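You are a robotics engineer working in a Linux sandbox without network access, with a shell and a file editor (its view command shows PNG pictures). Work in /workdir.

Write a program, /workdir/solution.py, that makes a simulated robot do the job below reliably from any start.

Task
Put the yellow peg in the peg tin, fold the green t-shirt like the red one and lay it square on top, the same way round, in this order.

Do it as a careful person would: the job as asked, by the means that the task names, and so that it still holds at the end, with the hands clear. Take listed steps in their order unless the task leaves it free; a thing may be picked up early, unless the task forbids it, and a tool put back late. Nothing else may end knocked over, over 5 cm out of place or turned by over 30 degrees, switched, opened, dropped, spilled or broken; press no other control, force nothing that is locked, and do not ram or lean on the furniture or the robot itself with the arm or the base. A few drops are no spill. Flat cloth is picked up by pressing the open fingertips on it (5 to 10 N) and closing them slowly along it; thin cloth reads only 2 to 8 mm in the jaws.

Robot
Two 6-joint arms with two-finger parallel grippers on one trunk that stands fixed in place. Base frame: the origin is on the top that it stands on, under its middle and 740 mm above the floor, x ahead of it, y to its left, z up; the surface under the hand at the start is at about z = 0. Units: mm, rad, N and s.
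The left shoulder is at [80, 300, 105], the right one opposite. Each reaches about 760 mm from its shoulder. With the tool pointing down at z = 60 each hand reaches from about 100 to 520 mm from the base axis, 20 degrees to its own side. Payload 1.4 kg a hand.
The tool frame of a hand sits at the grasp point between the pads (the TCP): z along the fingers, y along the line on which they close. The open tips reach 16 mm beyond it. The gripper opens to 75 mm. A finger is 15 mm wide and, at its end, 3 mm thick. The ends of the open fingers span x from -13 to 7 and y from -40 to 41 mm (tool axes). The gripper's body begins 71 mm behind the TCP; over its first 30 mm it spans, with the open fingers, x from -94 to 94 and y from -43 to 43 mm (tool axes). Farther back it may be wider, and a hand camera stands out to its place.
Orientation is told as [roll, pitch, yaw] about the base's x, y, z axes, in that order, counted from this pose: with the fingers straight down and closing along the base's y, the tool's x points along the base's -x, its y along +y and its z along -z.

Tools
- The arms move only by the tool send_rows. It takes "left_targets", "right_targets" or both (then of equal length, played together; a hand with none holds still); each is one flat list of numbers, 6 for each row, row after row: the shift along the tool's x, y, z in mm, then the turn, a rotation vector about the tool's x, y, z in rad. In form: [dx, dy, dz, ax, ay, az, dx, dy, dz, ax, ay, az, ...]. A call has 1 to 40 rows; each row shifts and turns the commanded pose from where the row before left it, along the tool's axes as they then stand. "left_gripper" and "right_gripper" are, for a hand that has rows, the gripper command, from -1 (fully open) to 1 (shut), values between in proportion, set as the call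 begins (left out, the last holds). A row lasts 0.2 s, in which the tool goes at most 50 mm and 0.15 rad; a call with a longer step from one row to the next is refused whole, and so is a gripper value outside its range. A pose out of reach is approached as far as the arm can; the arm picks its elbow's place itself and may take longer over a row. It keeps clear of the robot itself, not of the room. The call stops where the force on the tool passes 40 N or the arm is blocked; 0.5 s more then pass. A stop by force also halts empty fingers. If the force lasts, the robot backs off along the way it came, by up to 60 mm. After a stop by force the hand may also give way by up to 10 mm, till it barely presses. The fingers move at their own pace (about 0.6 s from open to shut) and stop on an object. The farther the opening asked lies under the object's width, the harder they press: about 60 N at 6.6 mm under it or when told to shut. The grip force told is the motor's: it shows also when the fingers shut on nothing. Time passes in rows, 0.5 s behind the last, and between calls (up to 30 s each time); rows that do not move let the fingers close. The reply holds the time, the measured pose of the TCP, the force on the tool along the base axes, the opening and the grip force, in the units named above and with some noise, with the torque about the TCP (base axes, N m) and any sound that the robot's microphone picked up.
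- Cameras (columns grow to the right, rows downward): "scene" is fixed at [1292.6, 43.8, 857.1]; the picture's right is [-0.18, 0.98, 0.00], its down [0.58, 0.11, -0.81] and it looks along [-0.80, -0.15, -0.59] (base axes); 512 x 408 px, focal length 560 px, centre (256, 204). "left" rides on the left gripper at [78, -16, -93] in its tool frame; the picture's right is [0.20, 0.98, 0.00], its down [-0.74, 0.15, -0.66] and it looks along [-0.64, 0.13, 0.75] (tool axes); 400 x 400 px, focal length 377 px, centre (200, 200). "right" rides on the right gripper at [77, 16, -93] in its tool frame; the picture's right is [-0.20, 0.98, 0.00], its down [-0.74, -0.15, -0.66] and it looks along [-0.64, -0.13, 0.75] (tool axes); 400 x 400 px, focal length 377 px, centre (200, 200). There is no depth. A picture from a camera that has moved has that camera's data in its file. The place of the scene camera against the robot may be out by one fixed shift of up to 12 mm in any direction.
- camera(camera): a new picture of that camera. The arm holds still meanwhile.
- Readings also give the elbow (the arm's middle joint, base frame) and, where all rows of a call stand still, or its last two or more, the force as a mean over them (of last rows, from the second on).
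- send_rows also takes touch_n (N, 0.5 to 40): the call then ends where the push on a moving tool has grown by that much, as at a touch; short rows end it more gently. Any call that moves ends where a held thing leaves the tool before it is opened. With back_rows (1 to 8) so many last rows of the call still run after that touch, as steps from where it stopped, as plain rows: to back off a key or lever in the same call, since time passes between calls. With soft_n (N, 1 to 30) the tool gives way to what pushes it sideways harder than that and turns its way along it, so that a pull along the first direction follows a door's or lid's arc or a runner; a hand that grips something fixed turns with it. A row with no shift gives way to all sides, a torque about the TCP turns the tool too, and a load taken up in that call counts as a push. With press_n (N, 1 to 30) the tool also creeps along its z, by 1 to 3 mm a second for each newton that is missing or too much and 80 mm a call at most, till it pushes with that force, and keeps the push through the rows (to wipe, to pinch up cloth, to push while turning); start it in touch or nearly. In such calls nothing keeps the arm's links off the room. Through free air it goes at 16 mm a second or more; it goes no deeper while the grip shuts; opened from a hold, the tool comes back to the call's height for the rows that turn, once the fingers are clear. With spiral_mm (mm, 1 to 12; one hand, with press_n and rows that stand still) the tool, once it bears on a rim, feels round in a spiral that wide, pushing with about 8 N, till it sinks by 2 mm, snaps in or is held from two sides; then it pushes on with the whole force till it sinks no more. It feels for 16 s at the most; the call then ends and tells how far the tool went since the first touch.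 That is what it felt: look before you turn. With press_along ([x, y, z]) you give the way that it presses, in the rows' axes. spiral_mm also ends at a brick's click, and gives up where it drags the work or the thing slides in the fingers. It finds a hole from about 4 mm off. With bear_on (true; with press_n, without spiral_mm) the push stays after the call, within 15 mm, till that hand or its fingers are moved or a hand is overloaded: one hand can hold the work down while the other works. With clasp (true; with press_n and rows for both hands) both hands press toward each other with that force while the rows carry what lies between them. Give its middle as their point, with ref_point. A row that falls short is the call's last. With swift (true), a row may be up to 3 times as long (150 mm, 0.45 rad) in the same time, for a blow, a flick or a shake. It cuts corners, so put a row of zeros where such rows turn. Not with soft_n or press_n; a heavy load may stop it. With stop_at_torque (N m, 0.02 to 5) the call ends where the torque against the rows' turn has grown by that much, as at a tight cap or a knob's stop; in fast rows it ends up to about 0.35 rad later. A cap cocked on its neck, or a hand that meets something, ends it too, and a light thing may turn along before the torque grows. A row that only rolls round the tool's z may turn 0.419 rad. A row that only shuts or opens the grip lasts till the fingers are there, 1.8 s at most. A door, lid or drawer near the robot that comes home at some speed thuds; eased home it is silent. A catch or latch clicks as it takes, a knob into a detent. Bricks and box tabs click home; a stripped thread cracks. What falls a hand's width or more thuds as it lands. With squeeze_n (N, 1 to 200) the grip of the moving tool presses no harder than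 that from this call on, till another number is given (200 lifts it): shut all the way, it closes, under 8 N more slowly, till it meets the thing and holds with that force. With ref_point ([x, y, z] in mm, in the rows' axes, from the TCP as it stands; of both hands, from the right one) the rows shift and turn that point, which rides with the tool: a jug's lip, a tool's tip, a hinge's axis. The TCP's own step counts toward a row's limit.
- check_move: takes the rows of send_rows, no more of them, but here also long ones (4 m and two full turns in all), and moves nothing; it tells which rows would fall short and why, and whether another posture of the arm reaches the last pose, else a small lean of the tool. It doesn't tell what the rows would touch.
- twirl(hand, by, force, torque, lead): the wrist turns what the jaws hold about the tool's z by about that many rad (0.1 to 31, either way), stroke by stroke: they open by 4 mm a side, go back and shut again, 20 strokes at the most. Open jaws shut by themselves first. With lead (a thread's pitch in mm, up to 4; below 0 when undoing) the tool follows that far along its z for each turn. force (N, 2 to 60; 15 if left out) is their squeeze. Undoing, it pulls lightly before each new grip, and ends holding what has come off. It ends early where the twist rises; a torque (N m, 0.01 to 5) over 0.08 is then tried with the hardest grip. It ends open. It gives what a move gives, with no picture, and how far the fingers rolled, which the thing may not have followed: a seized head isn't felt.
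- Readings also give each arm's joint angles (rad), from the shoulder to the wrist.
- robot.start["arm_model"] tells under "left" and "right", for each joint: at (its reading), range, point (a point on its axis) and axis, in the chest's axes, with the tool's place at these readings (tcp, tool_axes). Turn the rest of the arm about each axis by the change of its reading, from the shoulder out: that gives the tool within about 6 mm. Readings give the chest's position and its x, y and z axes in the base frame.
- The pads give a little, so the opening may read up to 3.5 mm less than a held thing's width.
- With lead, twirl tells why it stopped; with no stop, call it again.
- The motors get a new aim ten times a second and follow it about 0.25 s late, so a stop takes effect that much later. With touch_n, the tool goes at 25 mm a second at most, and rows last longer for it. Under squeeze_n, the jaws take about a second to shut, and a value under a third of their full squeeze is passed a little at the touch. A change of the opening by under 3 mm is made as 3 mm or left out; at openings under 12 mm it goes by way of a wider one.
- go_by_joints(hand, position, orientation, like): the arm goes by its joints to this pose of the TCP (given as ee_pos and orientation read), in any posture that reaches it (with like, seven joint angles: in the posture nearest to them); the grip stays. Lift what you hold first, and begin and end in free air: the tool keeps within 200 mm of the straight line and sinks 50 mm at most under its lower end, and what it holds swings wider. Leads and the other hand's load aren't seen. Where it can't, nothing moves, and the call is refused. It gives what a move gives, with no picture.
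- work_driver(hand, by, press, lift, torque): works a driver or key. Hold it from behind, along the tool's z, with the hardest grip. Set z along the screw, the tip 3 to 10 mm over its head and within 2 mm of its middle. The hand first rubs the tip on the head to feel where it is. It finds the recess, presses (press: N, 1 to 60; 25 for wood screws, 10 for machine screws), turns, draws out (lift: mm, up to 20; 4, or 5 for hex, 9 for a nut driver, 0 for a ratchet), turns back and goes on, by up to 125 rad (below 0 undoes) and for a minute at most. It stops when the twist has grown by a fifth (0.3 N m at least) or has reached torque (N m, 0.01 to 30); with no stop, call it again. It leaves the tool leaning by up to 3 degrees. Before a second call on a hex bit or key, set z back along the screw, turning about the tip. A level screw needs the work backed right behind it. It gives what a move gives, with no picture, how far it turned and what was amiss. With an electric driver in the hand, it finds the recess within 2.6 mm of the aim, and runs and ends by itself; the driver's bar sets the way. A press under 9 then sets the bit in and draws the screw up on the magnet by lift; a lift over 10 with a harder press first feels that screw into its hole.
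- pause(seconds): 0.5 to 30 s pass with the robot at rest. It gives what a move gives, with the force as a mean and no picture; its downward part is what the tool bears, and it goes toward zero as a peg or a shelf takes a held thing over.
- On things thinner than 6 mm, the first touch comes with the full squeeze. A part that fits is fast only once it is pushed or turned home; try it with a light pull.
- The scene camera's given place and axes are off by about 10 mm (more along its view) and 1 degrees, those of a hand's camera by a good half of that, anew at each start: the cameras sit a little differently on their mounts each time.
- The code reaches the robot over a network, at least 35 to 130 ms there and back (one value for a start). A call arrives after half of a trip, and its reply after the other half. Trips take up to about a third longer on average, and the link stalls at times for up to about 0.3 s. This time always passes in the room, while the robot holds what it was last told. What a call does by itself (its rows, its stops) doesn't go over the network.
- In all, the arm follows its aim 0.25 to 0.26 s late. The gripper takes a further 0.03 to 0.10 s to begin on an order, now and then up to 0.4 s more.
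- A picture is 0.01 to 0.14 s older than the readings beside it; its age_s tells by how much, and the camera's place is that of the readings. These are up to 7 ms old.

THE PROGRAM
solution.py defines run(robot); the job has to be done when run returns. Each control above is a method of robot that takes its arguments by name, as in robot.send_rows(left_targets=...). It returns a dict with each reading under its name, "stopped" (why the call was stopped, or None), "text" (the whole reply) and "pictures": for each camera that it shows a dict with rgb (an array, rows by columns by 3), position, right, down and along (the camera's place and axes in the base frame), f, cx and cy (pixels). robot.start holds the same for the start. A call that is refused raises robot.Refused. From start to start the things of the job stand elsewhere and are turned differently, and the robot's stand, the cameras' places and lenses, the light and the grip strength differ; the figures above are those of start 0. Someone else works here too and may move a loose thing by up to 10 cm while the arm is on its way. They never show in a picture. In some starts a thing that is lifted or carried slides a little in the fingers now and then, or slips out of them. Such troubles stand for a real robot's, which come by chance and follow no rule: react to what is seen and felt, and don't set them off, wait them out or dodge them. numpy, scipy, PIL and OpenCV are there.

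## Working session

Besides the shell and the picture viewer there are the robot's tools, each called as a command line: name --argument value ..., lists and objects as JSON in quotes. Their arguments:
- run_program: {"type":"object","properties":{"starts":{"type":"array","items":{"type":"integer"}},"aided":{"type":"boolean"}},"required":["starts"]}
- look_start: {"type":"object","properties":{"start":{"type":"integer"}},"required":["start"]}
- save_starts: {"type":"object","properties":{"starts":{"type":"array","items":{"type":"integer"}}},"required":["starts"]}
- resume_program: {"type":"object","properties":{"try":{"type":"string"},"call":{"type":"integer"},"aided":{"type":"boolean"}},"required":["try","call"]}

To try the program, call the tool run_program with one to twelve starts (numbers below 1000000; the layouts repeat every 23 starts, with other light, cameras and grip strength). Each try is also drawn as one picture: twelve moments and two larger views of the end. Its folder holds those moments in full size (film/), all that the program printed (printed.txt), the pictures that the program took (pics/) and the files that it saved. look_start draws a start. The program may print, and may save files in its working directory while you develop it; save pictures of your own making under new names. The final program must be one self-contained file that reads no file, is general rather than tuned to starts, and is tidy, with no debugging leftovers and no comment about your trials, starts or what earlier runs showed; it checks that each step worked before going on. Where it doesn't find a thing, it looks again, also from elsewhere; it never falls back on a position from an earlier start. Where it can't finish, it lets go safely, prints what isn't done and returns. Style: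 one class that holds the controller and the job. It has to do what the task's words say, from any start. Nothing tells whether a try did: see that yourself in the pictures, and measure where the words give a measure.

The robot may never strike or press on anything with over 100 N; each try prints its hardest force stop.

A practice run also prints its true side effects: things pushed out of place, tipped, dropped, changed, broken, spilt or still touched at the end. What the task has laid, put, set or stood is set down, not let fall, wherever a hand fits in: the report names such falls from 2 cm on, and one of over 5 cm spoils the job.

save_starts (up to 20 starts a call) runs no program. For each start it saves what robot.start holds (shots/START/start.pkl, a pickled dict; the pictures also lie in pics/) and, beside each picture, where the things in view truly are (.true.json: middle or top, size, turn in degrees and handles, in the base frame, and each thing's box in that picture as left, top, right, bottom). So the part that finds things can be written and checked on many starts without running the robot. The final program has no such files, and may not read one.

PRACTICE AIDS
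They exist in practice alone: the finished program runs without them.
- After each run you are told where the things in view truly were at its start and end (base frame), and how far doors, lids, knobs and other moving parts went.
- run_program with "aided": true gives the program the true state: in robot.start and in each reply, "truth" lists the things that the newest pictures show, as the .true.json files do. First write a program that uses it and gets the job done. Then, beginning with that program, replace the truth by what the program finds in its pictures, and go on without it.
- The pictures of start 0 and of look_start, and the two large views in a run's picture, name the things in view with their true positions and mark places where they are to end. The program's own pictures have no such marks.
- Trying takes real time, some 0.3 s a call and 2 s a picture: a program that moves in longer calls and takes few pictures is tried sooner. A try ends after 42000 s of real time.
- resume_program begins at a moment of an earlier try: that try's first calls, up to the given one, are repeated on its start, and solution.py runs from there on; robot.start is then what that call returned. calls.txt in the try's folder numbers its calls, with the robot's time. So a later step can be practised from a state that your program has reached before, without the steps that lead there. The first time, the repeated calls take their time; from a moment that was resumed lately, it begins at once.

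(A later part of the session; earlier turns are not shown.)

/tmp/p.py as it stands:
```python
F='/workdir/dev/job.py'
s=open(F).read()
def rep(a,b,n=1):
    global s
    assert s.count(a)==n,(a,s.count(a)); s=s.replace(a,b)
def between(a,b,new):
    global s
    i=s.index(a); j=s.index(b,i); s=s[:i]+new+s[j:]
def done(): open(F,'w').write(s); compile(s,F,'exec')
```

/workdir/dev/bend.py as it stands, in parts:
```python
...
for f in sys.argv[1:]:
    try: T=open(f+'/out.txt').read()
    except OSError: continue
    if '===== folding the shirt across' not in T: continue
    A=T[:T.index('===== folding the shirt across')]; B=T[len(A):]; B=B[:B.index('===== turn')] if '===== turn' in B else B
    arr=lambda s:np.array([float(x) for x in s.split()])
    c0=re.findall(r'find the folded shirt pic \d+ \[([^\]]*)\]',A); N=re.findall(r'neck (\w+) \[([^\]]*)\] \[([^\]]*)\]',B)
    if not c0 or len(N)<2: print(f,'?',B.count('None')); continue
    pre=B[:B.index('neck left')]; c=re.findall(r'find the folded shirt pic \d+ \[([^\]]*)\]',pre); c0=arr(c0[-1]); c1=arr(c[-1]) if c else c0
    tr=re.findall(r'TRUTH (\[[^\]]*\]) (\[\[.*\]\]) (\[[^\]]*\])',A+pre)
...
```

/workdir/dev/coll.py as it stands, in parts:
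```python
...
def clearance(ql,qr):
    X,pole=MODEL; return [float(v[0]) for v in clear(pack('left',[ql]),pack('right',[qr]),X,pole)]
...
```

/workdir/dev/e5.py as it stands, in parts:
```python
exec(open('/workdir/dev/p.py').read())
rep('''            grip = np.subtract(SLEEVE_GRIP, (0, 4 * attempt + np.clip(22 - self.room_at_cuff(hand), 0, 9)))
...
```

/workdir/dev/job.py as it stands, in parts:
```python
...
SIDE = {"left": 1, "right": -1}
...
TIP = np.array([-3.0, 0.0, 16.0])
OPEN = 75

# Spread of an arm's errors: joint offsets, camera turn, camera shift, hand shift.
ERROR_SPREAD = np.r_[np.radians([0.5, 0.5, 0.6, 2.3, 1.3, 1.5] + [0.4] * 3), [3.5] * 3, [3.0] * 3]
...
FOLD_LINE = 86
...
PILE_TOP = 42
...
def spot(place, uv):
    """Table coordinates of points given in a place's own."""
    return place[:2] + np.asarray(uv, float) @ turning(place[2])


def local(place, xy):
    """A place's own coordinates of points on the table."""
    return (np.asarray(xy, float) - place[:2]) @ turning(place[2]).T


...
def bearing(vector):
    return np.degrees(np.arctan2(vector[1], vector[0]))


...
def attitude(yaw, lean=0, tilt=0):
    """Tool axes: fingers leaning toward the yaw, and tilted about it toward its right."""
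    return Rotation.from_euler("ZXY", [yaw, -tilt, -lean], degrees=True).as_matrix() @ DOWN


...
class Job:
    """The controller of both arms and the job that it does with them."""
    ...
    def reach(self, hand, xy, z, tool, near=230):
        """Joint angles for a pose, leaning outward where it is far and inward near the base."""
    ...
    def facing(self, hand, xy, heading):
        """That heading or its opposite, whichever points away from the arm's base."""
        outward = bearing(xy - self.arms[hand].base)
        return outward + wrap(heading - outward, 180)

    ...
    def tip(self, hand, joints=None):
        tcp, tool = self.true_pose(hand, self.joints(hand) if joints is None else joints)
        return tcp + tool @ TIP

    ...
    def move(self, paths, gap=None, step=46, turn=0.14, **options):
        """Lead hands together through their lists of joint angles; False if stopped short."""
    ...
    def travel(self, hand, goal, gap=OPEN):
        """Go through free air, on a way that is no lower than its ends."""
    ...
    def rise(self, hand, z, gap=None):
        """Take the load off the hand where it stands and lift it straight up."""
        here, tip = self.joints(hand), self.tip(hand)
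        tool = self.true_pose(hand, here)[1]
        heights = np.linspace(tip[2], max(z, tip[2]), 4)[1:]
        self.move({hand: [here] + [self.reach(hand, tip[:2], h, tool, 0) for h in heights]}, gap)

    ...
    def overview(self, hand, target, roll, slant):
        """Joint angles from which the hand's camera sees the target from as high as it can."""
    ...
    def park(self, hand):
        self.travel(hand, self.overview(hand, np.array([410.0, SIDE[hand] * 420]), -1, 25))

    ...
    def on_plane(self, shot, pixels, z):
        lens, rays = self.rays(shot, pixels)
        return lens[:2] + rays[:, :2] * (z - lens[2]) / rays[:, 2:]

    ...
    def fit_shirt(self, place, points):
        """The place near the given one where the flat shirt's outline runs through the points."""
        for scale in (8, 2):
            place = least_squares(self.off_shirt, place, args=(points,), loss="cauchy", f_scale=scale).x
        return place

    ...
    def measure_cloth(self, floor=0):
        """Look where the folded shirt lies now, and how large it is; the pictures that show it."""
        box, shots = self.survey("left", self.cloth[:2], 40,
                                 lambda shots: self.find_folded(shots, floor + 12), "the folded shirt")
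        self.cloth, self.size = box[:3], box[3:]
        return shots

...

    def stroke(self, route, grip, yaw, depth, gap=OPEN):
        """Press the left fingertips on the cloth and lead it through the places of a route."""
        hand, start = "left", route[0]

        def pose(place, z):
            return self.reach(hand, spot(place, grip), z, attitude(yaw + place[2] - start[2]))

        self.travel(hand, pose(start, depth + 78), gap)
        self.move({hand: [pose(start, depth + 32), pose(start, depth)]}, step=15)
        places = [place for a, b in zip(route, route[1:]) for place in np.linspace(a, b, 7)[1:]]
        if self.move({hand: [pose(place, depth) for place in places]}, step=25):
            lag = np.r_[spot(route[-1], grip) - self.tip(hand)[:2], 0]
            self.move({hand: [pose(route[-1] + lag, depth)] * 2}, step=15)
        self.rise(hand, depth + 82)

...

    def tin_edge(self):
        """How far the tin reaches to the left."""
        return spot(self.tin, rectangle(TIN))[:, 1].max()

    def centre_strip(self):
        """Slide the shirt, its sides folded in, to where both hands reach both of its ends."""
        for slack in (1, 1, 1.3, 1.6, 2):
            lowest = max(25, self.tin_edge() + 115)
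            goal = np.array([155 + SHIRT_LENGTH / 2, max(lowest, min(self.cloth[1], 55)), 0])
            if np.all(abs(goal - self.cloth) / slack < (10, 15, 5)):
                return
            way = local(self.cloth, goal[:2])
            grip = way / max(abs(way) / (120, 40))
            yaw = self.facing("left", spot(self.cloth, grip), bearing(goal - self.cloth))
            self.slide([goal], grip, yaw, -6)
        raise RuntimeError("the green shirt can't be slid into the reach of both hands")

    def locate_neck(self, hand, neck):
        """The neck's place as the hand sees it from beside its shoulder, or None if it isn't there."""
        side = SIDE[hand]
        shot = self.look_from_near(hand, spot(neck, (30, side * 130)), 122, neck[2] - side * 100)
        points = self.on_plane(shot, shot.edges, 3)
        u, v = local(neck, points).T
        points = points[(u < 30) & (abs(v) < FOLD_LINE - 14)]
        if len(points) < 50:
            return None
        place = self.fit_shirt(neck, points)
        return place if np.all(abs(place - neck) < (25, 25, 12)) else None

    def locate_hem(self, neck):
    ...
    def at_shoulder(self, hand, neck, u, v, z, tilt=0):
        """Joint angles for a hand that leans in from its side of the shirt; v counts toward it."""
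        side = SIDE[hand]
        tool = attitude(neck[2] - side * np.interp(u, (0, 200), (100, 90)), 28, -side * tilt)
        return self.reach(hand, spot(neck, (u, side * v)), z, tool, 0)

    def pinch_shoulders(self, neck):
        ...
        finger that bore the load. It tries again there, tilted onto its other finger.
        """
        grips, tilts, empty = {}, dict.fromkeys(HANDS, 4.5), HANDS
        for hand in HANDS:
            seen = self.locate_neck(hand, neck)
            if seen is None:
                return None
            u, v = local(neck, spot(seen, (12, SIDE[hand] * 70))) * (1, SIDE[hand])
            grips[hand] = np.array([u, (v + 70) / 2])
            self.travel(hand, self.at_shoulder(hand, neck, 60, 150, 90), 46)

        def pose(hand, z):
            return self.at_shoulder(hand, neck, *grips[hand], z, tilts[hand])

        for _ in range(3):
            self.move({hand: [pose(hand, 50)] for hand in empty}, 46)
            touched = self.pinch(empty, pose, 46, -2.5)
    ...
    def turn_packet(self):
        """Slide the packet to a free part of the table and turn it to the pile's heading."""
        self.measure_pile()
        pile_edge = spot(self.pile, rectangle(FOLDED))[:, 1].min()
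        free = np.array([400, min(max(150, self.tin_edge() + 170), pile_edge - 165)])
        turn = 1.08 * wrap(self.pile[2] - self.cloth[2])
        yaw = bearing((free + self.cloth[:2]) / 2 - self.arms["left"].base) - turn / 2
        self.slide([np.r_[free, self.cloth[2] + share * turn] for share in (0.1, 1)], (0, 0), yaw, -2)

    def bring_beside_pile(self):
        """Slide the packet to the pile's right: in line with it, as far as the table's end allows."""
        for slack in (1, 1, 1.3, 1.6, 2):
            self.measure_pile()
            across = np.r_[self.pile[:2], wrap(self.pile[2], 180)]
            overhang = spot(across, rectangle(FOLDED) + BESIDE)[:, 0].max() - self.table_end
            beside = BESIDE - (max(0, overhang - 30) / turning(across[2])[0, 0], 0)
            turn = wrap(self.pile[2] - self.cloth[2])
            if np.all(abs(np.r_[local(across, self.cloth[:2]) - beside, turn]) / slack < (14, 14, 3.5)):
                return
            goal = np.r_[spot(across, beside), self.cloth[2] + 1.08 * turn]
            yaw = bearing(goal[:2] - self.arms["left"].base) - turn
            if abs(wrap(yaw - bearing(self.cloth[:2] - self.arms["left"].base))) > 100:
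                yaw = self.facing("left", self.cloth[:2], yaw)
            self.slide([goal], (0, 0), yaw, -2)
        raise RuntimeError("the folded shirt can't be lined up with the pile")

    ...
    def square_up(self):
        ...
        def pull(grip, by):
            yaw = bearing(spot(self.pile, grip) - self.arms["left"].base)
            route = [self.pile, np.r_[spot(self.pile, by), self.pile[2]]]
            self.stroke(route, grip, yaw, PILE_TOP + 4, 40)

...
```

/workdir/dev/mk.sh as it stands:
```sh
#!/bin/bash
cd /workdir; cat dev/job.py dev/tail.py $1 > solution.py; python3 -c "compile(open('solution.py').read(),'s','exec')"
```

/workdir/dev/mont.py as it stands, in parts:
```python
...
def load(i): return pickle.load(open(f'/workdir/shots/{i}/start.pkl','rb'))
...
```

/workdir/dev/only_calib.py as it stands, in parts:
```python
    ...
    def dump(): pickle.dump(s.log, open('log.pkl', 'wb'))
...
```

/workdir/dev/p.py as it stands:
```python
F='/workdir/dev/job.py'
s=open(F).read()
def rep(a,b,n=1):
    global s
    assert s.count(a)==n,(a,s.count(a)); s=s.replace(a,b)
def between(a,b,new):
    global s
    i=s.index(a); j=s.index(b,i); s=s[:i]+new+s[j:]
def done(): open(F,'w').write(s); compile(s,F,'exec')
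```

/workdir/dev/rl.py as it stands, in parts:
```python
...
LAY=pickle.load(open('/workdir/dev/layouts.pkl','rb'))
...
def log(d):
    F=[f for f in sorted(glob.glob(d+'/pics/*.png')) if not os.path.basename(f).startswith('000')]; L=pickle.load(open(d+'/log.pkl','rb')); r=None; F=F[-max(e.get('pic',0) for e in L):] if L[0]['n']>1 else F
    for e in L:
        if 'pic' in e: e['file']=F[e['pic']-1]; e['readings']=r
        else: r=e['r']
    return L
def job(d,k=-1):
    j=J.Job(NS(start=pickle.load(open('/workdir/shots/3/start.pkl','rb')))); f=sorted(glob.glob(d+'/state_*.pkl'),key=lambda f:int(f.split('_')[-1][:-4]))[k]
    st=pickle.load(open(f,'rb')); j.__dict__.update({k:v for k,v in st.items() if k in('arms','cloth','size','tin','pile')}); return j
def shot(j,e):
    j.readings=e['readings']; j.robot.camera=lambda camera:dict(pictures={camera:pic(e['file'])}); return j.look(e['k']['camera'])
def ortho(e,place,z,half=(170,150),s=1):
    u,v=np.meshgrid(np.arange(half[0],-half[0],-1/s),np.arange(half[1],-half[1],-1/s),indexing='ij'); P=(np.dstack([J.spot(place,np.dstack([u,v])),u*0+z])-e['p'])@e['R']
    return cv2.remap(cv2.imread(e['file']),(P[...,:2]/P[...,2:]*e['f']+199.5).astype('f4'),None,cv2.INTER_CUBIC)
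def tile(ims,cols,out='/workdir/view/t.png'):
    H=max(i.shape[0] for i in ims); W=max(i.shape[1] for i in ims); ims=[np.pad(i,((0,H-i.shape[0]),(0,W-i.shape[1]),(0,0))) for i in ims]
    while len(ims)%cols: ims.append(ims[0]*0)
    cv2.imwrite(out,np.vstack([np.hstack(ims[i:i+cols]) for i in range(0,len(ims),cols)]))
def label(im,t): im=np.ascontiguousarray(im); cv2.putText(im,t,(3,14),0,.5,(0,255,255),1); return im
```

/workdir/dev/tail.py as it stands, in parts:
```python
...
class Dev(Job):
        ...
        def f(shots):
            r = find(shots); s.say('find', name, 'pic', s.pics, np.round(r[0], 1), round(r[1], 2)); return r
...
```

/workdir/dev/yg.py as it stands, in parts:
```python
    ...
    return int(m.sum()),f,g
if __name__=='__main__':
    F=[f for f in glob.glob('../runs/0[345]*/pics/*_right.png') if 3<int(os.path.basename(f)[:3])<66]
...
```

```bash
cd /workdir/dev; cat > bend2.py <<'E'
from rl import *
import re
from multiprocessing import Pool
def centres(j,e,z=12):
    s=shot(j,e); P=np.vstack([j.on_plane(s,s.edges,z)]); return P
def one(d):
    try:
        L=log(d); j=job(d,1); T=open(d+'/out.txt').read()
        A=T[:T.index('===== folding the shirt across')]; B=T[len(A):]; B=B[:B.index('===== turn')]
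    except Exception as x: return None
    arr=lambda s:np.array([float(x) for x in s.split()])
    N=re.findall(r'neck (\w+) \[([^\]]*)\] \[([^\]]*)\]',B)
    if len(N)<2: return None
    pat=r'find the folded shirt pic (\d+) \[([^\]]*)\]'
    c0=arr(re.findall(pat,A)[-1][1]); k,c1=re.findall(pat,A+B[:B.index('neck left')])[-1]; k2,c2=re.findall(pat,B)[-1]; c1,c2=arr(c1),arr(c2)
    E={e['pic']:e for e in L if 'pic' in e}
    u,v=J.local(c1,centres(j,E[int(k)])).T
    def mid(a,b):
        m=(u>a)&(u<b); l,r=v[m&(v>55)&(v<135)],v[m&(v<-55)&(v>-135)]
        return (np.median(l) if len(l)>4 else np.nan,np.median(r) if len(r)>4 else np.nan)
    h=mid(150,200); m=mid(-25,25); nk=(arr(N[0][2])[1]+arr(N[1][2])[1])/2
    u,v=J.local(c2,centres(j,E[int(k2)])).T; o=mid(-85,-45); f=mid(45,85)
    im=np.hstack([ortho(E[int(k)],c1,10,(235,125),.7),ortho(E[int(k2)],c2+[0,0,180,0,0],12,(235,125),.7)])
    return [int(d.split('start')[-1]),(c1-c0)[1],nk,np.mean(m),np.mean(h),h[0]-h[1],nk-np.mean(h),c2[4],o[0]-o[1],f[0]-f[1]],label(im,d[-3:])
if __name__=='__main__':
    O=[r for r in Pool(4).map(one,sys.argv[1:]) if r]; R=np.array([r[0] for r in O]); np.set_printoptions(suppress=True,precision=0,linewidth=150)
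    print('start dy neck mid hem hemwidth neck-hem | width open fold'); k=np.argsort(R[:,6]); print(R[k]); pickle.dump(R,open('bend2.pkl','wb'))
    k=[i for i in k if np.isfinite(R[i,6])]; k=k if len(k)<=8 else k[:4]+k[-4:]; tile([O[i][1] for i in k],4)
E
timeout 500 python3 bend2.py ../runs/05[1346]_start*
```

```text
start dy neck mid hem hemwidth neck-hem | width open fold
[[ 672.  -73.   -7.   -8.    3.  184.  -10.  184.  188.  183.]
 [ 647.    5.   -8.    0.   -1.  179.   -7.  183.  189.  181.]
 [ 642. -108.    2.   -4.    4.  185.   -2.  191.  197.  187.]
 [ 690.   -8.   -4.    2.   -5.  169.    0.  184.  192.  184.]
 [ 676.  -73.    9.   -3.    6.  174.    3.  182.  190.  180.]
 [ 626.  -69.    8.   -3.    3.  178.    5.  186.  196.  183.]
 [ 632.    5.    3.   -1.   -2.  171.    6.  180.  188.  178.]
 [ 656.   -3.    3.    0.   -4.  176.    6.  179.  180.  180.]
 [ 622.  -16.    8.    1.   -3.  168.   11.  182.  190.  182.]
 [ 640.   -0.   10.    1.   -6.  169.   15.  180.  187.  182.]
 [ 675.  -90.   15.   -2.   nan   nan   nan  186.  193.  179.]
 [ 665. -107.    2.   -5.   nan   nan   nan  185.  193.  185.]
 [ 666.  -99.    2.   -3.   nan   nan   nan  182.  188.  182.]
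 [ 670.    5.   -7.    0.   nan   nan   nan  187.  194.  185.]
 [ 659.  -70.    8.   -2.   nan   nan   nan  182.  182.  183.]
 [ 671. -118.   -2.   -2.   nan   nan   nan  189.  194.  185.]
 [ 673.   12.    2.    1.   nan   nan   nan  177.  180.  180.]
 [ 674.  -85.    5.   -3.   nan   nan   nan  175.  177.  174.]
 [ 660.  -81.    1.   -2.   nan   nan   nan  182.  184.  184.]
 [ 677.  -79.   21.   -1.   nan   nan   nan  189.  202.  184.]
 [ 678.   11.    7.    2.   nan   nan   nan  190.  201.  187.]
 [ 691.   -9.    4.    0.   nan   nan   nan  185.  187.  187.]
 [ 693.    5.    2.    1.   nan   nan   nan  182.  187.  181.]
 [ 664. -102.    4.   -2.   nan   nan   nan  178.  183.  174.]
 [ 663.  -17.    8.    1.   nan   nan   nan  186.  191.  183.]
 [ 662.  -77.    9.   -2.   nan   nan   nan  174.  178.  173.]
 [ 661. -107.   17.   -1.   nan   nan   nan  180.  185.  180.]
 [ 658.    3.   -2.   -0.   nan   nan   nan  181.  184.  181.]
 [ 657. -108.   -0.   -2.   nan   nan   nan  185.  185.  186.]
 [ 654.  -76.   11.   -3.   nan   nan   nan  188.  202.  183.]
 [ 652.  -94.   17.   -3.   nan   nan   nan  179.  186.  177.]
 [ 651.  -97.   -4.   -3.   nan   nan   nan  192.  193.  190.]
 [ 643.  -95.    9.   -3.   nan   nan   nan  178.  183.  179.]
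 [ 641. -109.    4.   -2.   nan   nan   nan  184.  184.  182.]
 [ 638.  -99.   18.   -2.   nan   nan   nan  182.  186.  180.]
 [ 633.   -6.   11.    1.   nan   nan   nan  186.  191.  182.]
 [ 628.  -82.    6.   -3.   nan   nan   nan  177.  179.  175.]
 [ 627.   11.   -2.    2.   nan   nan   nan  182.  180.  188.]
 [ 624.    2.   -2.    1.   nan   nan   nan  182.  185.  181.]]
```

View /workdir/view/t.png

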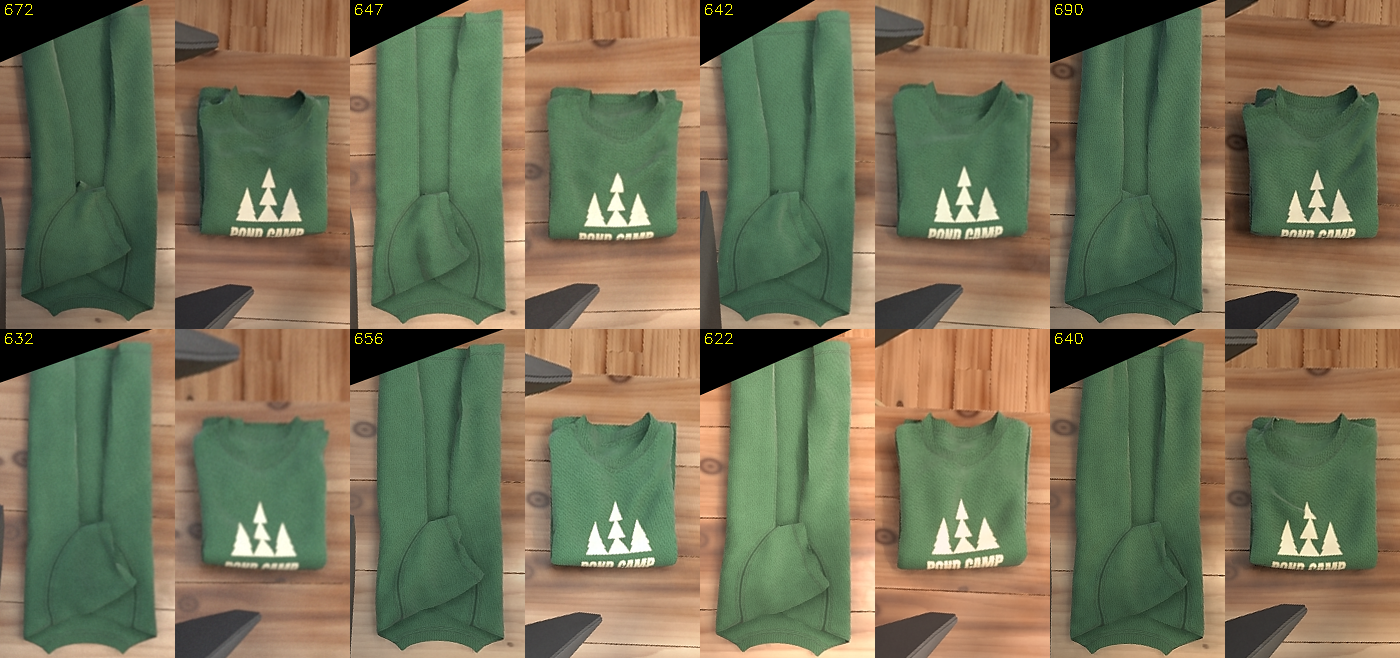

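```bash
cd /workdir/dev; python3 - <<'E'
exec(open('/workdir/dev/p.py').read())
s=open('/workdir/dev/job.py').read()
a=s.index('    def stroke(self'); b=s.index('    def tin_edge')
rep(s[a:b],'''    def stroke(self, route, grips, depth, gap=OPEN):
        """Press fingertips on the cloth and lead it through the places of a route.

        `grips` gives each hand's point on the cloth, its yaw and its lean.
        """
        start, end = route[0], route[-1]

        def pose(hand, place, z):
            point, yaw, lean = grips[hand]
            return self.reach(hand, spot(place, point), z, attitude(yaw + place[2] - start[2], lean))

        def paths(stops):
            return {hand: [pose(hand, place, z) for place, z in stops] for hand in grips}

        for hand in grips:
            self.travel(hand, pose(hand, start, depth + 78), gap)
        self.move(paths([(start, depth + 32), (start, depth)]), step=15)
        places = [place for a, b in zip(route, route[1:]) for place in np.linspace(a, b, 7)[1:]]
        if self.move(paths([(place, depth) for place in places]), step=25):
            lags = {hand: np.r_[spot(end, grips[hand][0]) - self.tip(hand)[:2], 0] for hand in grips}
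            self.move({hand: [pose(hand, end + lag, depth)] * 2 for hand, lag in lags.items()}, step=15)
        for hand in grips:
            self.rise(hand, depth + 82)

    def slide(self, route, grips, depth):
        """Slide the shirt over the table and look where it has come to lie."""
        self.stroke([self.cloth] + route, grips, depth)
        if "right" in grips:
            self.park("right")
        self.cloth = route[-1]
        self.measure_cloth()

''')
rep('''        """Slide the shirt, its sides folded in, to where both hands reach both of its ends."""
''','''        """Slide the shirt, its sides folded in, to where both hands reach both of its ends.

        One hand would bend it on a long way sideways, so that is done with two.
        """
''')
rep('''            grip = way / max(abs(way) / (120, 40))
            yaw = self.facing("left", spot(self.cloth, grip), bearing(goal - self.cloth))
            self.slide([goal], grip, yaw, -6)
''','''            point = way / max(abs(way) / (120, 40))
            if abs(way[1]) > 45:
                grips = {"left": ((120, point[1]), self.cloth[2] - 90, 0),
                         "right": ((-120, point[1]), self.cloth[2] + 90, 20)}
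            else:
                yaw = self.facing("left", spot(self.cloth, point), bearing(goal - self.cloth))
                grips = {"left": (point, yaw, 0)}
            self.slide([goal], grips, -6)
''')
rep('''        u, v = local(neck, points).T
        points = points[(u < 30) & (abs(v) < FOLD_LINE - 14)]
        if len(points) < 50:
            return None
        place = self.fit_shirt(neck, points)
        return place if np.all(abs(place - neck) < (25, 25, 12)) else None
''','''        place = neck
        for _ in range(2):
            u, v = local(place, points).T
            top_edge = points[(u < 30) & (abs(v) < FOLD_LINE - 14)]
            if len(top_edge) < 50:
                return None
            place = self.fit_shirt(place, top_edge)
        return place if np.all(abs(place - neck) < (25, 40, 18)) else None
''')
rep('''np.array([u, (v + 70) / 2])''','''np.array([u, v + np.clip((70 - v) / 2, -7, 7)])''')
rep('''        self.slide([np.r_[free, self.cloth[2] + share * turn] for share in (0.1, 1)], (0, 0), yaw, -2)
''','''        route = [np.r_[free, self.cloth[2] + share * turn] for share in (0.1, 1)]
        self.slide(route, {"left": ((0, 0), yaw, 0)}, -2)
''')
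rep('''self.slide([goal], (0, 0), yaw, -2)''','''self.slide([goal], {"left": ((0, 0), yaw, 0)}, -2)''')
rep('''self.stroke(route, grip, yaw, PILE_TOP + 4, 40)''','''self.stroke(route, {"left": (grip, yaw, 0)}, PILE_TOP + 4, 40)''')
done()
E
awk 'length>104' job.py; cat fake.py | sed -n 1,60p; for g in "0 4 8 12 16 20" "1 5 9 13 17 21" "2 6 10 14 18 22" "3 7 11 15 19"; do (OMP_NUM_THREADS=1 OPENBLAS_NUM_THREADS=1 timeout 560 python3 -u dry.py $g > "dry_${g%% *}.txt" 2>&1 &) ; done; sleep 420; cat dry_?.txt | grep -v "^The peg\|time" | cut -c1-220; cat dry_?.txt | grep -c "^The peg"
```

```text
"""kinematic stand-in, only to catch programming errors before a real try"""
import sys,os,pickle,json,numpy as np,importlib.util
sys.path.insert(0,'/workdir/dev')
from kin import *
import coll
class Fake:
    class Refused(Exception): pass
    def __init__(s,i):
        s.start=pickle.load(open(f'/workdir/shots/{i}/start.pkl','rb'))
        T={}
        for c in ('scene','left','right'):
            for t in json.load(open(f'/workdir/shots/{i}/pics/000_{c}.true.json'))['things']: T[t['name']]=t
        T={**pickle.load(open('/workdir/dev/layouts.pkl','rb'))[i%23],**T}; s.start['truth']=list(T.values()); s.r=dict(s.start)
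        s.k={h:Kin(s.start,h) for h in('left','right')}; s.q={h:s.k[h].at.copy() for h in s.k}
        s.c={h:(np.array(s.r[h+'_ee_pos']),rpy(s.r[h+'_orientation'])) for h in s.k}; s.trace=[]
    def send_rows(s,**kw):
        s.r=dict(s.r); m=3 if kw.get('swift') else 1
        rows={h:np.array(kw[h+'_targets']).reshape(-1,6) for h in s.k if h+'_targets' in kw}
        n=len(next(iter(rows.values()))); assert 1<=n<=40
        for i in range(n):
            for h,rr in rows.items():
                r=rr[i]; assert np.linalg.norm(r[:3])<=50*m and np.linalg.norm(r[3:])<=.15*m,r
                p,R=s.c[h]; s.c[h]=(p+R@r[:3],R@Rot.from_rotvec(r[3:]).as_matrix())
                s.q[h],e=s.k[h].ik(*s.c[h],s.q[h],margin=0)
                if e>2: print('   !! short',h,i,round(e),s.c[h][0].round(),s.q[h].round(2))
            c=coll.clearance(s.q['left'],s.q['right'])
            if min(c)<10: print('   !! near',i,np.round(c))
            s.trace.append({h:s.q[h].copy() for h in s.q})
        for h in rows:
            p,R=s.k[h].fk(s.q[h]); s.r[h+'_ee_pos']=list(p); s.r[h+'_orientation']=list(Rot.from_matrix(R@R0).as_euler('xyz'))
            s.r[h+'_joint angles']=list(np.insert(s.q[h],2,0))
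            if h+'_gripper' in kw: s.r[h+'_finger_gap']=max(5,37.5*(1-kw[h+'_gripper']))
        s.r['time']=round(s.r['time']+.2*n+.6,1); return s.r
    def camera(s,camera): return {k:s.r[k] for k in ('pictures','truth','text','stopped')}
    def pause(s,seconds): return s.r
if __name__=='__main__':
    sp=importlib.util.spec_from_file_location('sol','/workdir/solution.py'); m=importlib.util.module_from_spec(sp); sp.loader.exec_module(m)
    for a in sys.argv[1:]:
        i=int(a); d=f'/tmp/fake/0_start{i}'; os.makedirs(d,exist_ok=True); os.chdir(d); print('=====',i)
        m.run(Fake(i if os.path.exists(f'/workdir/shots/{i}') else i%23))
== 0
== 4
   ('folding the shirt across', '   !! near') (15, array([-17., 188., 193.])) [485. 121.  88.] [ 266. -398.  326.]
== 8
   ('folding the shirt across', '   !! near') (15, array([-12., 188., 192.])) [515. 144.  88.] [ 266. -398.  327.]
== 12
== 16
   ('folding the shirt across', '   !! near') (13, array([  4., 179., 170.])) [472.  91.  88.] [ 266. -397.  327.]
== 20
   ('folding the shirt across', '   !! near') (14, array([ -2., 181., 159.])) [453. 105.  88.] [ 266. -397.  326.]
== 1
== 5
   ('folding the shirt across', '   !! near') (13, array([ -4., 178., 168.])) [490.  75.  88.] [ 267. -397.  327.]
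== 9
   ('folding the shirt across', '   !! near') (13, array([  2., 176., 151.])) [454.  78.  88.] [ 265. -399.  327.]
== 13
   ('folding the shirt across', '   !! near') (14, array([  5., 181., 166.])) [461. 118.  89.] [ 266. -398.  327.]
== 17
   ('folding the shirt across', '   !! near') (14, array([-11., 187., 190.])) [484. 121.  88.] [ 266. -397.  327.]
== 21
   ('folding the shirt across', '   !! near') (14, array([ -6., 187., 162.])) [456. 102.  88.] [ 267. -397.  327.]
== 2
== 6
== 10
   ('folding the shirt across', '   !! near') (14, array([  6., 175., 163.])) [483.  93.  88.] [ 266. -397.  327.]
== 14
== 18
   ('folding the shirt across', '   !! near') (13, array([  8., 172., 167.])) [485.  99.  88.] [ 267. -396.  327.]
== 22
   ('folding the shirt across', '   !! near') (14, array([-10., 188., 171.])) [465. 102.  88.] [ 266. -397.  327.]
== 3
== 7
   ('folding the shirt across', '   !! near') (13, array([ -7., 180., 177.])) [476.  96.  88.] [ 267. -397.  326.]
== 11
== 15
   ('folding the shirt across', '   !! near') (13, array([  1., 181., 152.])) [453.  84.  88.] [ 266. -397.  326.]
== 19
23
```

```bash
cd /workdir/dev; cat coll.py; cat > two.py <<'E'
from rl import *
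import coll, itertools
j=J.Job(NS(start=pickle.load(open('/workdir/shots/3/start.pkl','rb'))))
S=[]
for n in range(23):
    g=LAY[n]['green t-shirt']; c=np.array(g['own_corners'])[:2,:2].mean(0); o=np.array(g['neck'][:2]); m=np.r_[(c+o)/2,J.bearing(c-o)]
    if m[1]>100: S.append(m+(0,8,0))
print(np.round(S))
park=j.overview('right',np.array([410.,-420]),-1,25)
def ev(lu,lyaw,ll,ru,ryaw,rl):
    worst=[1e9,1e9,1e9]
    for m in S:
        goal=np.array([372,55,0.])
        def P(h,pl,z):
            u,y,l=(lu,lyaw,ll) if h=='left' else (ru,ryaw,rl)
            return j.reach(h,J.spot(pl,(u,-40)),z,J.attitude(pl[2]+y,l))
        try:
            for pl,z in ((m,72),(m,-6),((m+goal)/2,-6),(goal,-6),(goal,76)): worst[0]=min(worst[0],min(coll.clearance(P('left',pl,z),P('right',pl,z))))
            a,b=P('left',m,72),P('right',m,72)
            for t in np.linspace(.5,1,6): worst[1]=min(worst[1],min(coll.clearance(a,park+t*(b-park))))
            a,b=P('left',goal,76),P('right',goal,76)
            for t in np.linspace(.5,1,6): worst[2]=min(worst[2],min(coll.clearance(a,park+t*(b-park))))
        except RuntimeError as e: return None
    return np.round(worst)
for cfg in [(120,-90,0,-120,90,20),(120,-90,0,-120,90,35),(120,-90,25,-120,90,35),(120,-90,25,-120,90,45),(135,-90,25,-135,90,35),(120,-90,35,-120,90,35),(120,-60,0,-120,90,35),(-120,-90,20,120,90,20),(-120,-90,20,120,60,20),(-120,-90,0,120,50,20),(-120,-90,20,100,50,20),(-120,-90,20,120,90,35)]: print(cfg,ev(*cfg))
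E
timeout 500 python3 two.py
```

```text
"""sphere model of the arms, fitted to check_move answers"""
import sys; sys.path.insert(0,'/workdir/dev')
from kin import *
import glob,re,os
st=pickle.load(open('/workdir/shots/3/start.pkl','rb')); K={h:Kin(st,h) for h in('left','right')}
def frames(h,q):
    k=K[h]; R=np.eye(3);t=np.zeros(3);out=[]
    for i in range(6):
        r=rotm(k.ax[i],q[i]-k.at[i]); t=t+R@(k.pt[i]-r@k.pt[i]); R=R@r
        out.append((R@k.pt[i]+t,R))
    out.append((R@k.tcp+t,R@k.R)); return out
kl=K['left']; P=kl.pt
S=[(0,[10,0,-20+50],45),(0,[15,0,50],40)]+[(1,(P[2]-P[1])*w,33) for w in(.2,.4,.6,.8,1)]+[(2,(P[3]-P[2])*w+[0,0,25],33) for w in(.25,.5,.75)]+[(3,[0,0,0],38),(3,[45,0,-60],35),(3,[60,0,-75],30),(5,[0,0,30],33),(5,[0,0,-10],35)]+[(6,p,r) for p,r in(([-70,0,-90],28),([-35,0,-88],35),([0,20,-85],25),([0,-20,-85],25),([40,0,-90],22),([80,0,-95],22),([0,0,-45],28),([0,0,-5],20))]
link=np.array([s[0] for s in S]); X0=np.array([list(s[1])+[s[2]] for s in S],float)
def world(F,X,h):
    c=X[:,:3]*([1,1,1] if h=='left' else [1,-1,1])
    return F[0][:,link]+np.einsum('nsij,sj->nsi',F[1][:,link],c)
def pack(h,Q):
    F=[frames(h,q) for q in Q]; return np.array([[f[0] for f in a] for a in F]),np.array([[f[1] for f in a] for a in F])
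A,B=np.where(link>=3)[0],np.where(link<=1)[0]
def clear(FL,FR,X,pole):
    W=[world(FL,X,'left'),world(FR,X,'right')]; r=X[:,3]; M=np.where(link>=2)[0]
    o=(np.linalg.norm(W[0][:,M,None]-W[1][:,None,M],axis=-1)-r[M,None]-r[M]).reshape(len(W[0]),-1).min(1)
    b=[np.minimum((np.linalg.norm(w[:,A,None]-w[:,None,B],axis=-1)-r[A,None]-r[B]).reshape(len(w),-1).min(1),(np.linalg.norm(w[:,A,:2],axis=-1)-r[A]-pole).min(1)) for w in W]
    return o,b[0],b[1]
def clearance(ql,qr):
    X,pole=MODEL; return [float(v[0]) for v in clear(pack('left',[ql]),pack('right',[qr]),X,pole)]
if __name__=='__main__':
    from scipy.optimize import least_squares
    D=sum((pickle.load(open(f,'rb')) for f in glob.glob('/workdir/runs/*/coll.pkl')),[])
    FL,FR=(pack(h,[d[0][h] for d in D]) for h in K)
    T=[dict((a,c) for a,c in re.findall(r'(left|right) hand would fall short: row [\d, ]+ \(row \d+: ([^;)]*)',d[1])) for d in D]
    yo=np.array([-1 if any('other' in v for v in t.values()) and not any('body' in v for v in t.values()) else 0 if t else 1 for t in T])
    yb=[np.array([1 if h not in t else -1 if 'body' in t[h] else 0 for t in T]) for h in K]
    def res(x):
        o,l,r=clear(FL,FR,x[:-1].reshape(-1,4),x[-1]); y=np.r_[yo,yb[0],yb[1]]; m=np.r_[o,l,r]*y
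        return np.r_[np.sqrt(np.logaddexp(0,-m/3))*(y!=0),(x-x0)/40]
    x0=np.r_[X0.ravel(),45]; x=least_squares(res,x0,max_nfev=25,diff_step=None,x_scale=10).x
    o,l,r=clear(FL,FR,x[:-1].reshape(-1,4),x[-1])
    for n,v,y in(('other',o,yo),('left',l,yb[0]),('right',r,yb[1])): print(n,(y<0).sum(),'wrong',(v*y<0).sum(),np.sort(v[v*y<0]).round())
    print(np.c_[link,x[:-1].reshape(-1,4)].round(),x[-1]); pickle.dump((x[:-1].reshape(-1,4),x[-1]),open('/workdir/dev/coll.pkl','wb'))
else: MODEL=pickle.load(open('/workdir/dev/coll.pkl','rb'))
[[372. 191.  -4.]
 [380. 139.  -1.]
 [362. 164.  -2.]
 [400. 163.   2.]
 [343. 148.  -3.]
 [369. 151.   2.]
 [345. 179.   1.]
 [340. 153.  -3.]
 [360. 155.  -0.]
 [369. 187.  -1.]
 [369. 154.   4.]
 [339. 174.  -2.]
 [344. 174.  -4.]
 [352. 174.  -5.]]
(120, -90, 0, -120, 90, 20) [-16. -24.  20.]
(120, -90, 0, -120, 90, 35) [11. 11. 52.]
(120, -90, 25, -120, 90, 35) [53. 53. 86.]
(120, -90, 25, -120, 90, 45) [83. 81. 93.]
(135, -90, 25, -135, 90, 35) [ 57.  57. 108.]
(120, -90, 35, -120, 90, 35) [67. 67. 99.]
(120, -60, 0, -120, 90, 35) [15. 15. 62.]
(-120, -90, 20, 120, 90, 20) [55. 55. 56.]
(-120, -90, 20, 120, 60, 20) [46. 46. 51.]
(-120, -90, 0, 120, 50, 20) [16. 26. 16.]
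(-120, -90, 20, 100, 50, 20) [31. 31. 43.]
(-120, -90, 20, 120, 90, 35) [71. 75. 80.]
```

```bash
cd /workdir/dev; sed -i '$d' two.py; cat >> two.py <<'E'
for cfg in [(120,-90,28,-120,90,28),(125,-90,28,-125,90,28),(135,-90,28,-120,90,28),(120,-90,25,-120,90,25),(120,-100,28,-120,90,28),(120,-110,28,-120,90,28),(120,-90,28,-120,100,28),(120,-100,28,-120,100,28),(120,-100,28,-120,80,28)]: print(cfg,ev(*cfg))
E
timeout 500 python3 two.py | tail -9
```

```text
(120, -90, 28, -120, 90, 28) [39. 39. 82.]
(125, -90, 28, -125, 90, 28) [40. 40. 86.]
(135, -90, 28, -120, 90, 28) [37. 37. 86.]
(120, -90, 25, -120, 90, 25) [29. 29. 70.]
(120, -100, 28, -120, 90, 28) [36. 36. 84.]
(120, -110, 28, -120, 90, 28) [37. 37. 86.]
(120, -90, 28, -120, 100, 28) [38. 38. 77.]
(120, -100, 28, -120, 100, 28) [33. 33. 78.]
(120, -100, 28, -120, 80, 28) [39. 39. 86.]
```

```bash
cd /workdir/dev; python3 - <<'E'
exec(open('/workdir/dev/p.py').read())
rep('''                grips = {"left": ((120, point[1]), self.cloth[2] - 90, 0),
                         "right": ((-120, point[1]), self.cloth[2] + 90, 20)}
''','''                grips = {hand: ((side * 120, point[1]), self.cloth[2] - side * 90, LEAN_IN)
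                         for hand, side in SIDE.items()}
''')
rep("(100, 90)), 28, -side * tilt)","(100, 90)), LEAN_IN, -side * tilt)")
rep("OPEN = 75\n","OPEN = 75\nLEAN_IN = 28\n")
done()
E
awk 'length>104' job.py; pids=""; for g in "4 8 16" "5 9 17" "10 18 22" "7 15 21"; do OMP_NUM_THREADS=1 OPENBLAS_NUM_THREADS=1 timeout 500 python3 -u dry.py $g > "dryb_${g%% *}.txt" 2>&1 & pids="$pids $!"; done; wait $pids; cat dryb_*.txt | grep -v "^The peg\|time\|==" | cut -c1-220; cat dryb_*.txt | grep -c "^The peg"
cat > to_cross.py <<'E'

class Dev2(Dev):
    def steps(s): return super().steps()[:4]
    def withdraw(s): pass
def run(robot): Dev2(robot).run()
E
cd ..; dev/mk.sh dev/to_cross.py
```

```text
12
```

run_program --starts '[712,675,677,661]' --aided true

```text
start 712: the program ran to its end; ended at 226 s after 92 calls; force stops 0; side effects: none; picture: runs/061_start712/film.png
truly, at the start (base frame, mm): yellow peg middle [464.0, -291.0, 8.0], turned -58.0 degrees; camp tin top [262.0, -186.0, 4.0], turned 66.0 degrees; green t-shirt middle [338.0, 168.0, 2.0], its own corners (two of the hem, then the upper outer ends) [[582.0, 315.0, 2.0], [555.0, -17.0, 2.0], [203.0, -75.0, 3.0], [244.0, 428.0, 3.0]], the middle of its top edge [136.0, 184.0, 2.0], 100% lying open; dolly peg middle [251.0, -223.0, 12.0], turned 156.0 degrees; peg tin middle [262.0, -186.0, 18.0], turned 66.0 degrees; dolly peg middle [248.0, -201.0, 12.0], turned -24.0 degrees; folded red t-shirt middle [467.0, 524.0, 31.0], turned 98.0 degrees; lamp battery middle [270.0, -520.0, 141.0], turned 94.0 degrees; folded blue t-shirt middle [465.0, 528.0, 10.0], turned 95.0 degrees; battery charger middle [440.0, -580.0, 150.0], turned -90.0 degrees; kitchen scale middle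 [120.0, -580.0, 129.0], turned 180.0 degrees
truly, at the end (base frame, mm): yellow peg middle [269.0, -169.0, 12.0], turned -24.0 degrees; camp tin top [262.0, -186.0, 4.0], turned 66.0 degrees; green t-shirt middle [453.0, 69.0, 13.0], its own corners (two of the hem, then the upper outer ends) [[562.0, 101.0, 8.0], [551.0, 37.0, 6.0], [477.0, 91.0, 17.0], [463.0, 3.0, 13.0]], the middle of its top edge [550.0, 76.0, 11.0], 25% lying open; lamp battery middle [270.0, -520.0, 141.0], turned 94.0 degrees; lamp battery middle [270.0, -600.0, 141.0], turned 97.0 degrees; kitchen scale middle [120.0, -580.0, 129.0], turned 180.0 degrees; battery charger middle [440.0, -580.0, 150.0], turned -90.0 degrees; dolly peg middle [251.0, -223.0, 12.0], turned 156.0 degrees; dolly peg middle [248.0, -201.0, 12.0], turned -24.0 degrees; peg tin middle [262.0, -186.0, 18.0], turned 66.0 degrees; wind-up lantern crank middle [432.0, -800.0, 339.0], turned to 0.0 degrees (shut 0.0, open 360.0)
truly, parts that move: wind-up lantern crank turns from 0 (shut) to 360 (open) degrees: 0 at the start, 0 to 0 on the way, 0 at the end

start 675: the program ran to its end; ended at 243 s after 98 calls; force stops 0; side effects: none; picture: runs/061_start675/film.png
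truly, at the start (base frame, mm): yellow peg middle [462.0, -295.0, 8.0], turned -125.0 degrees; camp tin top [391.0, -140.0, 4.0], turned 93.0 degrees; green t-shirt middle [386.0, 155.0, 2.0], its own corners (two of the hem, then the upper outer ends) [[612.0, 329.0, 2.0], [623.0, -4.0, 2.0], [279.0, -101.0, 3.0], [263.0, 403.0, 3.0]], the middle of its top edge [183.0, 148.0, 2.0], 100% lying open; dolly peg middle [398.0, -177.0, 12.0], turned -177.0 degrees; dolly peg middle [385.0, -159.0, 12.0], turned 3.0 degrees; peg tin middle [391.0, -140.0, 18.0], turned 93.0 degrees; folded red t-shirt middle [495.0, 546.0, 31.0], turned 92.0 degrees; folded blue t-shirt middle [495.0, 554.0, 10.0], turned 89.0 degrees; kitchen scale middle [120.0, -580.0, 129.0], turned 180.0 degrees
truly, at the end (base frame, mm): yellow peg middle [392.0, -112.0, 12.0], turned -175.0 degrees; camp tin top [391.0, -140.0, 4.0], turned 93.0 degrees; green t-shirt middle [473.0, 58.0, 13.0], its own corners (two of the hem, then the upper outer ends) [[572.0, 85.0, 7.0], [567.0, 14.0, 7.0], [497.0, 65.0, 5.0], [504.0, 9.0, 14.0]], the middle of its top edge [575.0, 58.0, 8.0], 26% lying open; lamp battery middle [270.0, -520.0, 141.0], turned 94.0 degrees; kitchen scale middle [120.0, -580.0, 129.0], turned 180.0 degrees; battery charger middle [440.0, -580.0, 150.0], turned -90.0 degrees; dolly peg middle [398.0, -177.0, 12.0], turned -177.0 degrees; dolly peg middle [385.0, -159.0, 12.0], turned 3.0 degrees; peg tin middle [391.0, -140.0, 18.0], turned 93.0 degrees

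start 677: the program ran to its end; ended at 220 s after 94 calls; force stops 0; side effects: none; picture: runs/061_start677/film.png
truly, at the start (base frame, mm): yellow peg middle [453.0, -163.0, 8.0], turned 39.0 degrees; camp tin top [302.0, -185.0, 4.0], turned 91.0 degrees; green t-shirt middle [355.0, 143.0, 2.0], its own corners (two of the hem, then the upper outer ends) [[579.0, 319.0, 2.0], [593.0, -14.0, 2.0], [251.0, -114.0, 3.0], [230.0, 390.0, 3.0]], the middle of its top edge [152.0, 134.0, 2.0], 100% lying open; dolly peg middle [308.0, -222.0, 12.0], turned -179.0 degrees; dolly peg middle [295.0, -204.0, 12.0], turned 1.0 degrees; peg tin middle [302.0, -185.0, 18.0], turned 91.0 degrees; battery charger middle [440.0, -580.0, 150.0], turned -90.0 degrees; folded red t-shirt middle [480.0, 574.0, 31.0], turned 104.0 degrees; folded blue t-shirt middle [478.0, 576.0, 10.0], turned 101.0 degrees; lamp battery middle [270.0, -600.0, 141.0], turned 97.0 degrees; kitchen scale middle [120.0, -580.0, 129.0], turned 180.0 degrees
truly, at the end (base frame, mm): yellow peg middle [304.0, -163.0, 12.0], turned -1.0 degrees; camp tin top [302.0, -185.0, 4.0], turned 91.0 degrees; green t-shirt middle [473.0, 64.0, 13.0], its own corners (two of the hem, then the upper outer ends) [[584.0, 77.0, 7.0], [564.0, -1.0, 6.0], [504.0, 106.0, 18.0], [502.0, 25.0, 6.0]], the middle of its top edge [573.0, 70.0, 16.0], 27% lying open; lamp battery middle [270.0, -520.0, 141.0], turned 94.0 degrees; lamp battery middle [270.0, -600.0, 141.0], turned 97.0 degrees; kitchen scale middle [120.0, -580.0, 129.0], turned 180.0 degrees; battery charger middle [440.0, -580.0, 150.0], turned -90.0 degrees; dolly peg middle [308.0, -222.0, 12.0], turned -179.0 degrees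; dolly peg middle [295.0, -204.0, 12.0], turned 1.0 degrees; peg tin middle [302.0, -185.0, 18.0], turned 91.0 degrees

start 661: the program ran to its end; ended at 254 s after 98 calls; force stops 0; side effects: none; picture: runs/061_start661/film.png
truly, at the start (base frame, mm): yellow peg middle [515.0, -236.0, 8.0], turned 60.0 degrees; camp tin top [469.0, -116.0, 4.0], turned 96.0 degrees; green t-shirt middle [355.0, 179.0, 2.0], its own corners (two of the hem, then the upper outer ends) [[591.0, 340.0, 2.0], [582.0, 7.0, 2.0], [233.0, -70.0, 3.0], [247.0, 434.0, 3.0]], the middle of its top edge [152.0, 184.0, 2.0], 100% lying open; dolly peg middle [477.0, -153.0, 12.0], turned -174.0 degrees; dolly peg middle [463.0, -135.0, 12.0], turned 6.0 degrees; peg tin middle [469.0, -116.0, 18.0], turned 96.0 degrees; kitchen scale middle [120.0, -580.0, 129.0], turned 180.0 degrees
truly, at the end (base frame, mm): yellow peg middle [466.0, -90.0, 12.0], turned 5.0 degrees; camp tin top [469.0, -116.0, 4.0], turned 96.0 degrees; green t-shirt middle [470.0, 64.0, 12.0], its own corners (two of the hem, then the upper outer ends) [[575.0, 96.0, 7.0], [568.0, 18.0, 6.0], [494.0, 119.0, 19.0], [498.0, 21.0, 9.0]], the middle of its top edge [572.0, 76.0, 11.0], 27% lying open; lamp battery middle [270.0, -520.0, 141.0], turned 94.0 degrees; kitchen scale tare button middle [65.0, -494.0, 139.0], slid to -0.0 (shut 0.0, open 2.0); kitchen scale middle [120.0, -580.0, 129.0], turned 180.0 degrees; battery charger middle [440.0, -580.0, 150.0], turned -90.0 degrees
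truly, parts that move: kitchen scale tare button slides from 0 (shut) to 2 (open) mm: -0 at the start, -0 to -0 on the way, -0 at the end
```

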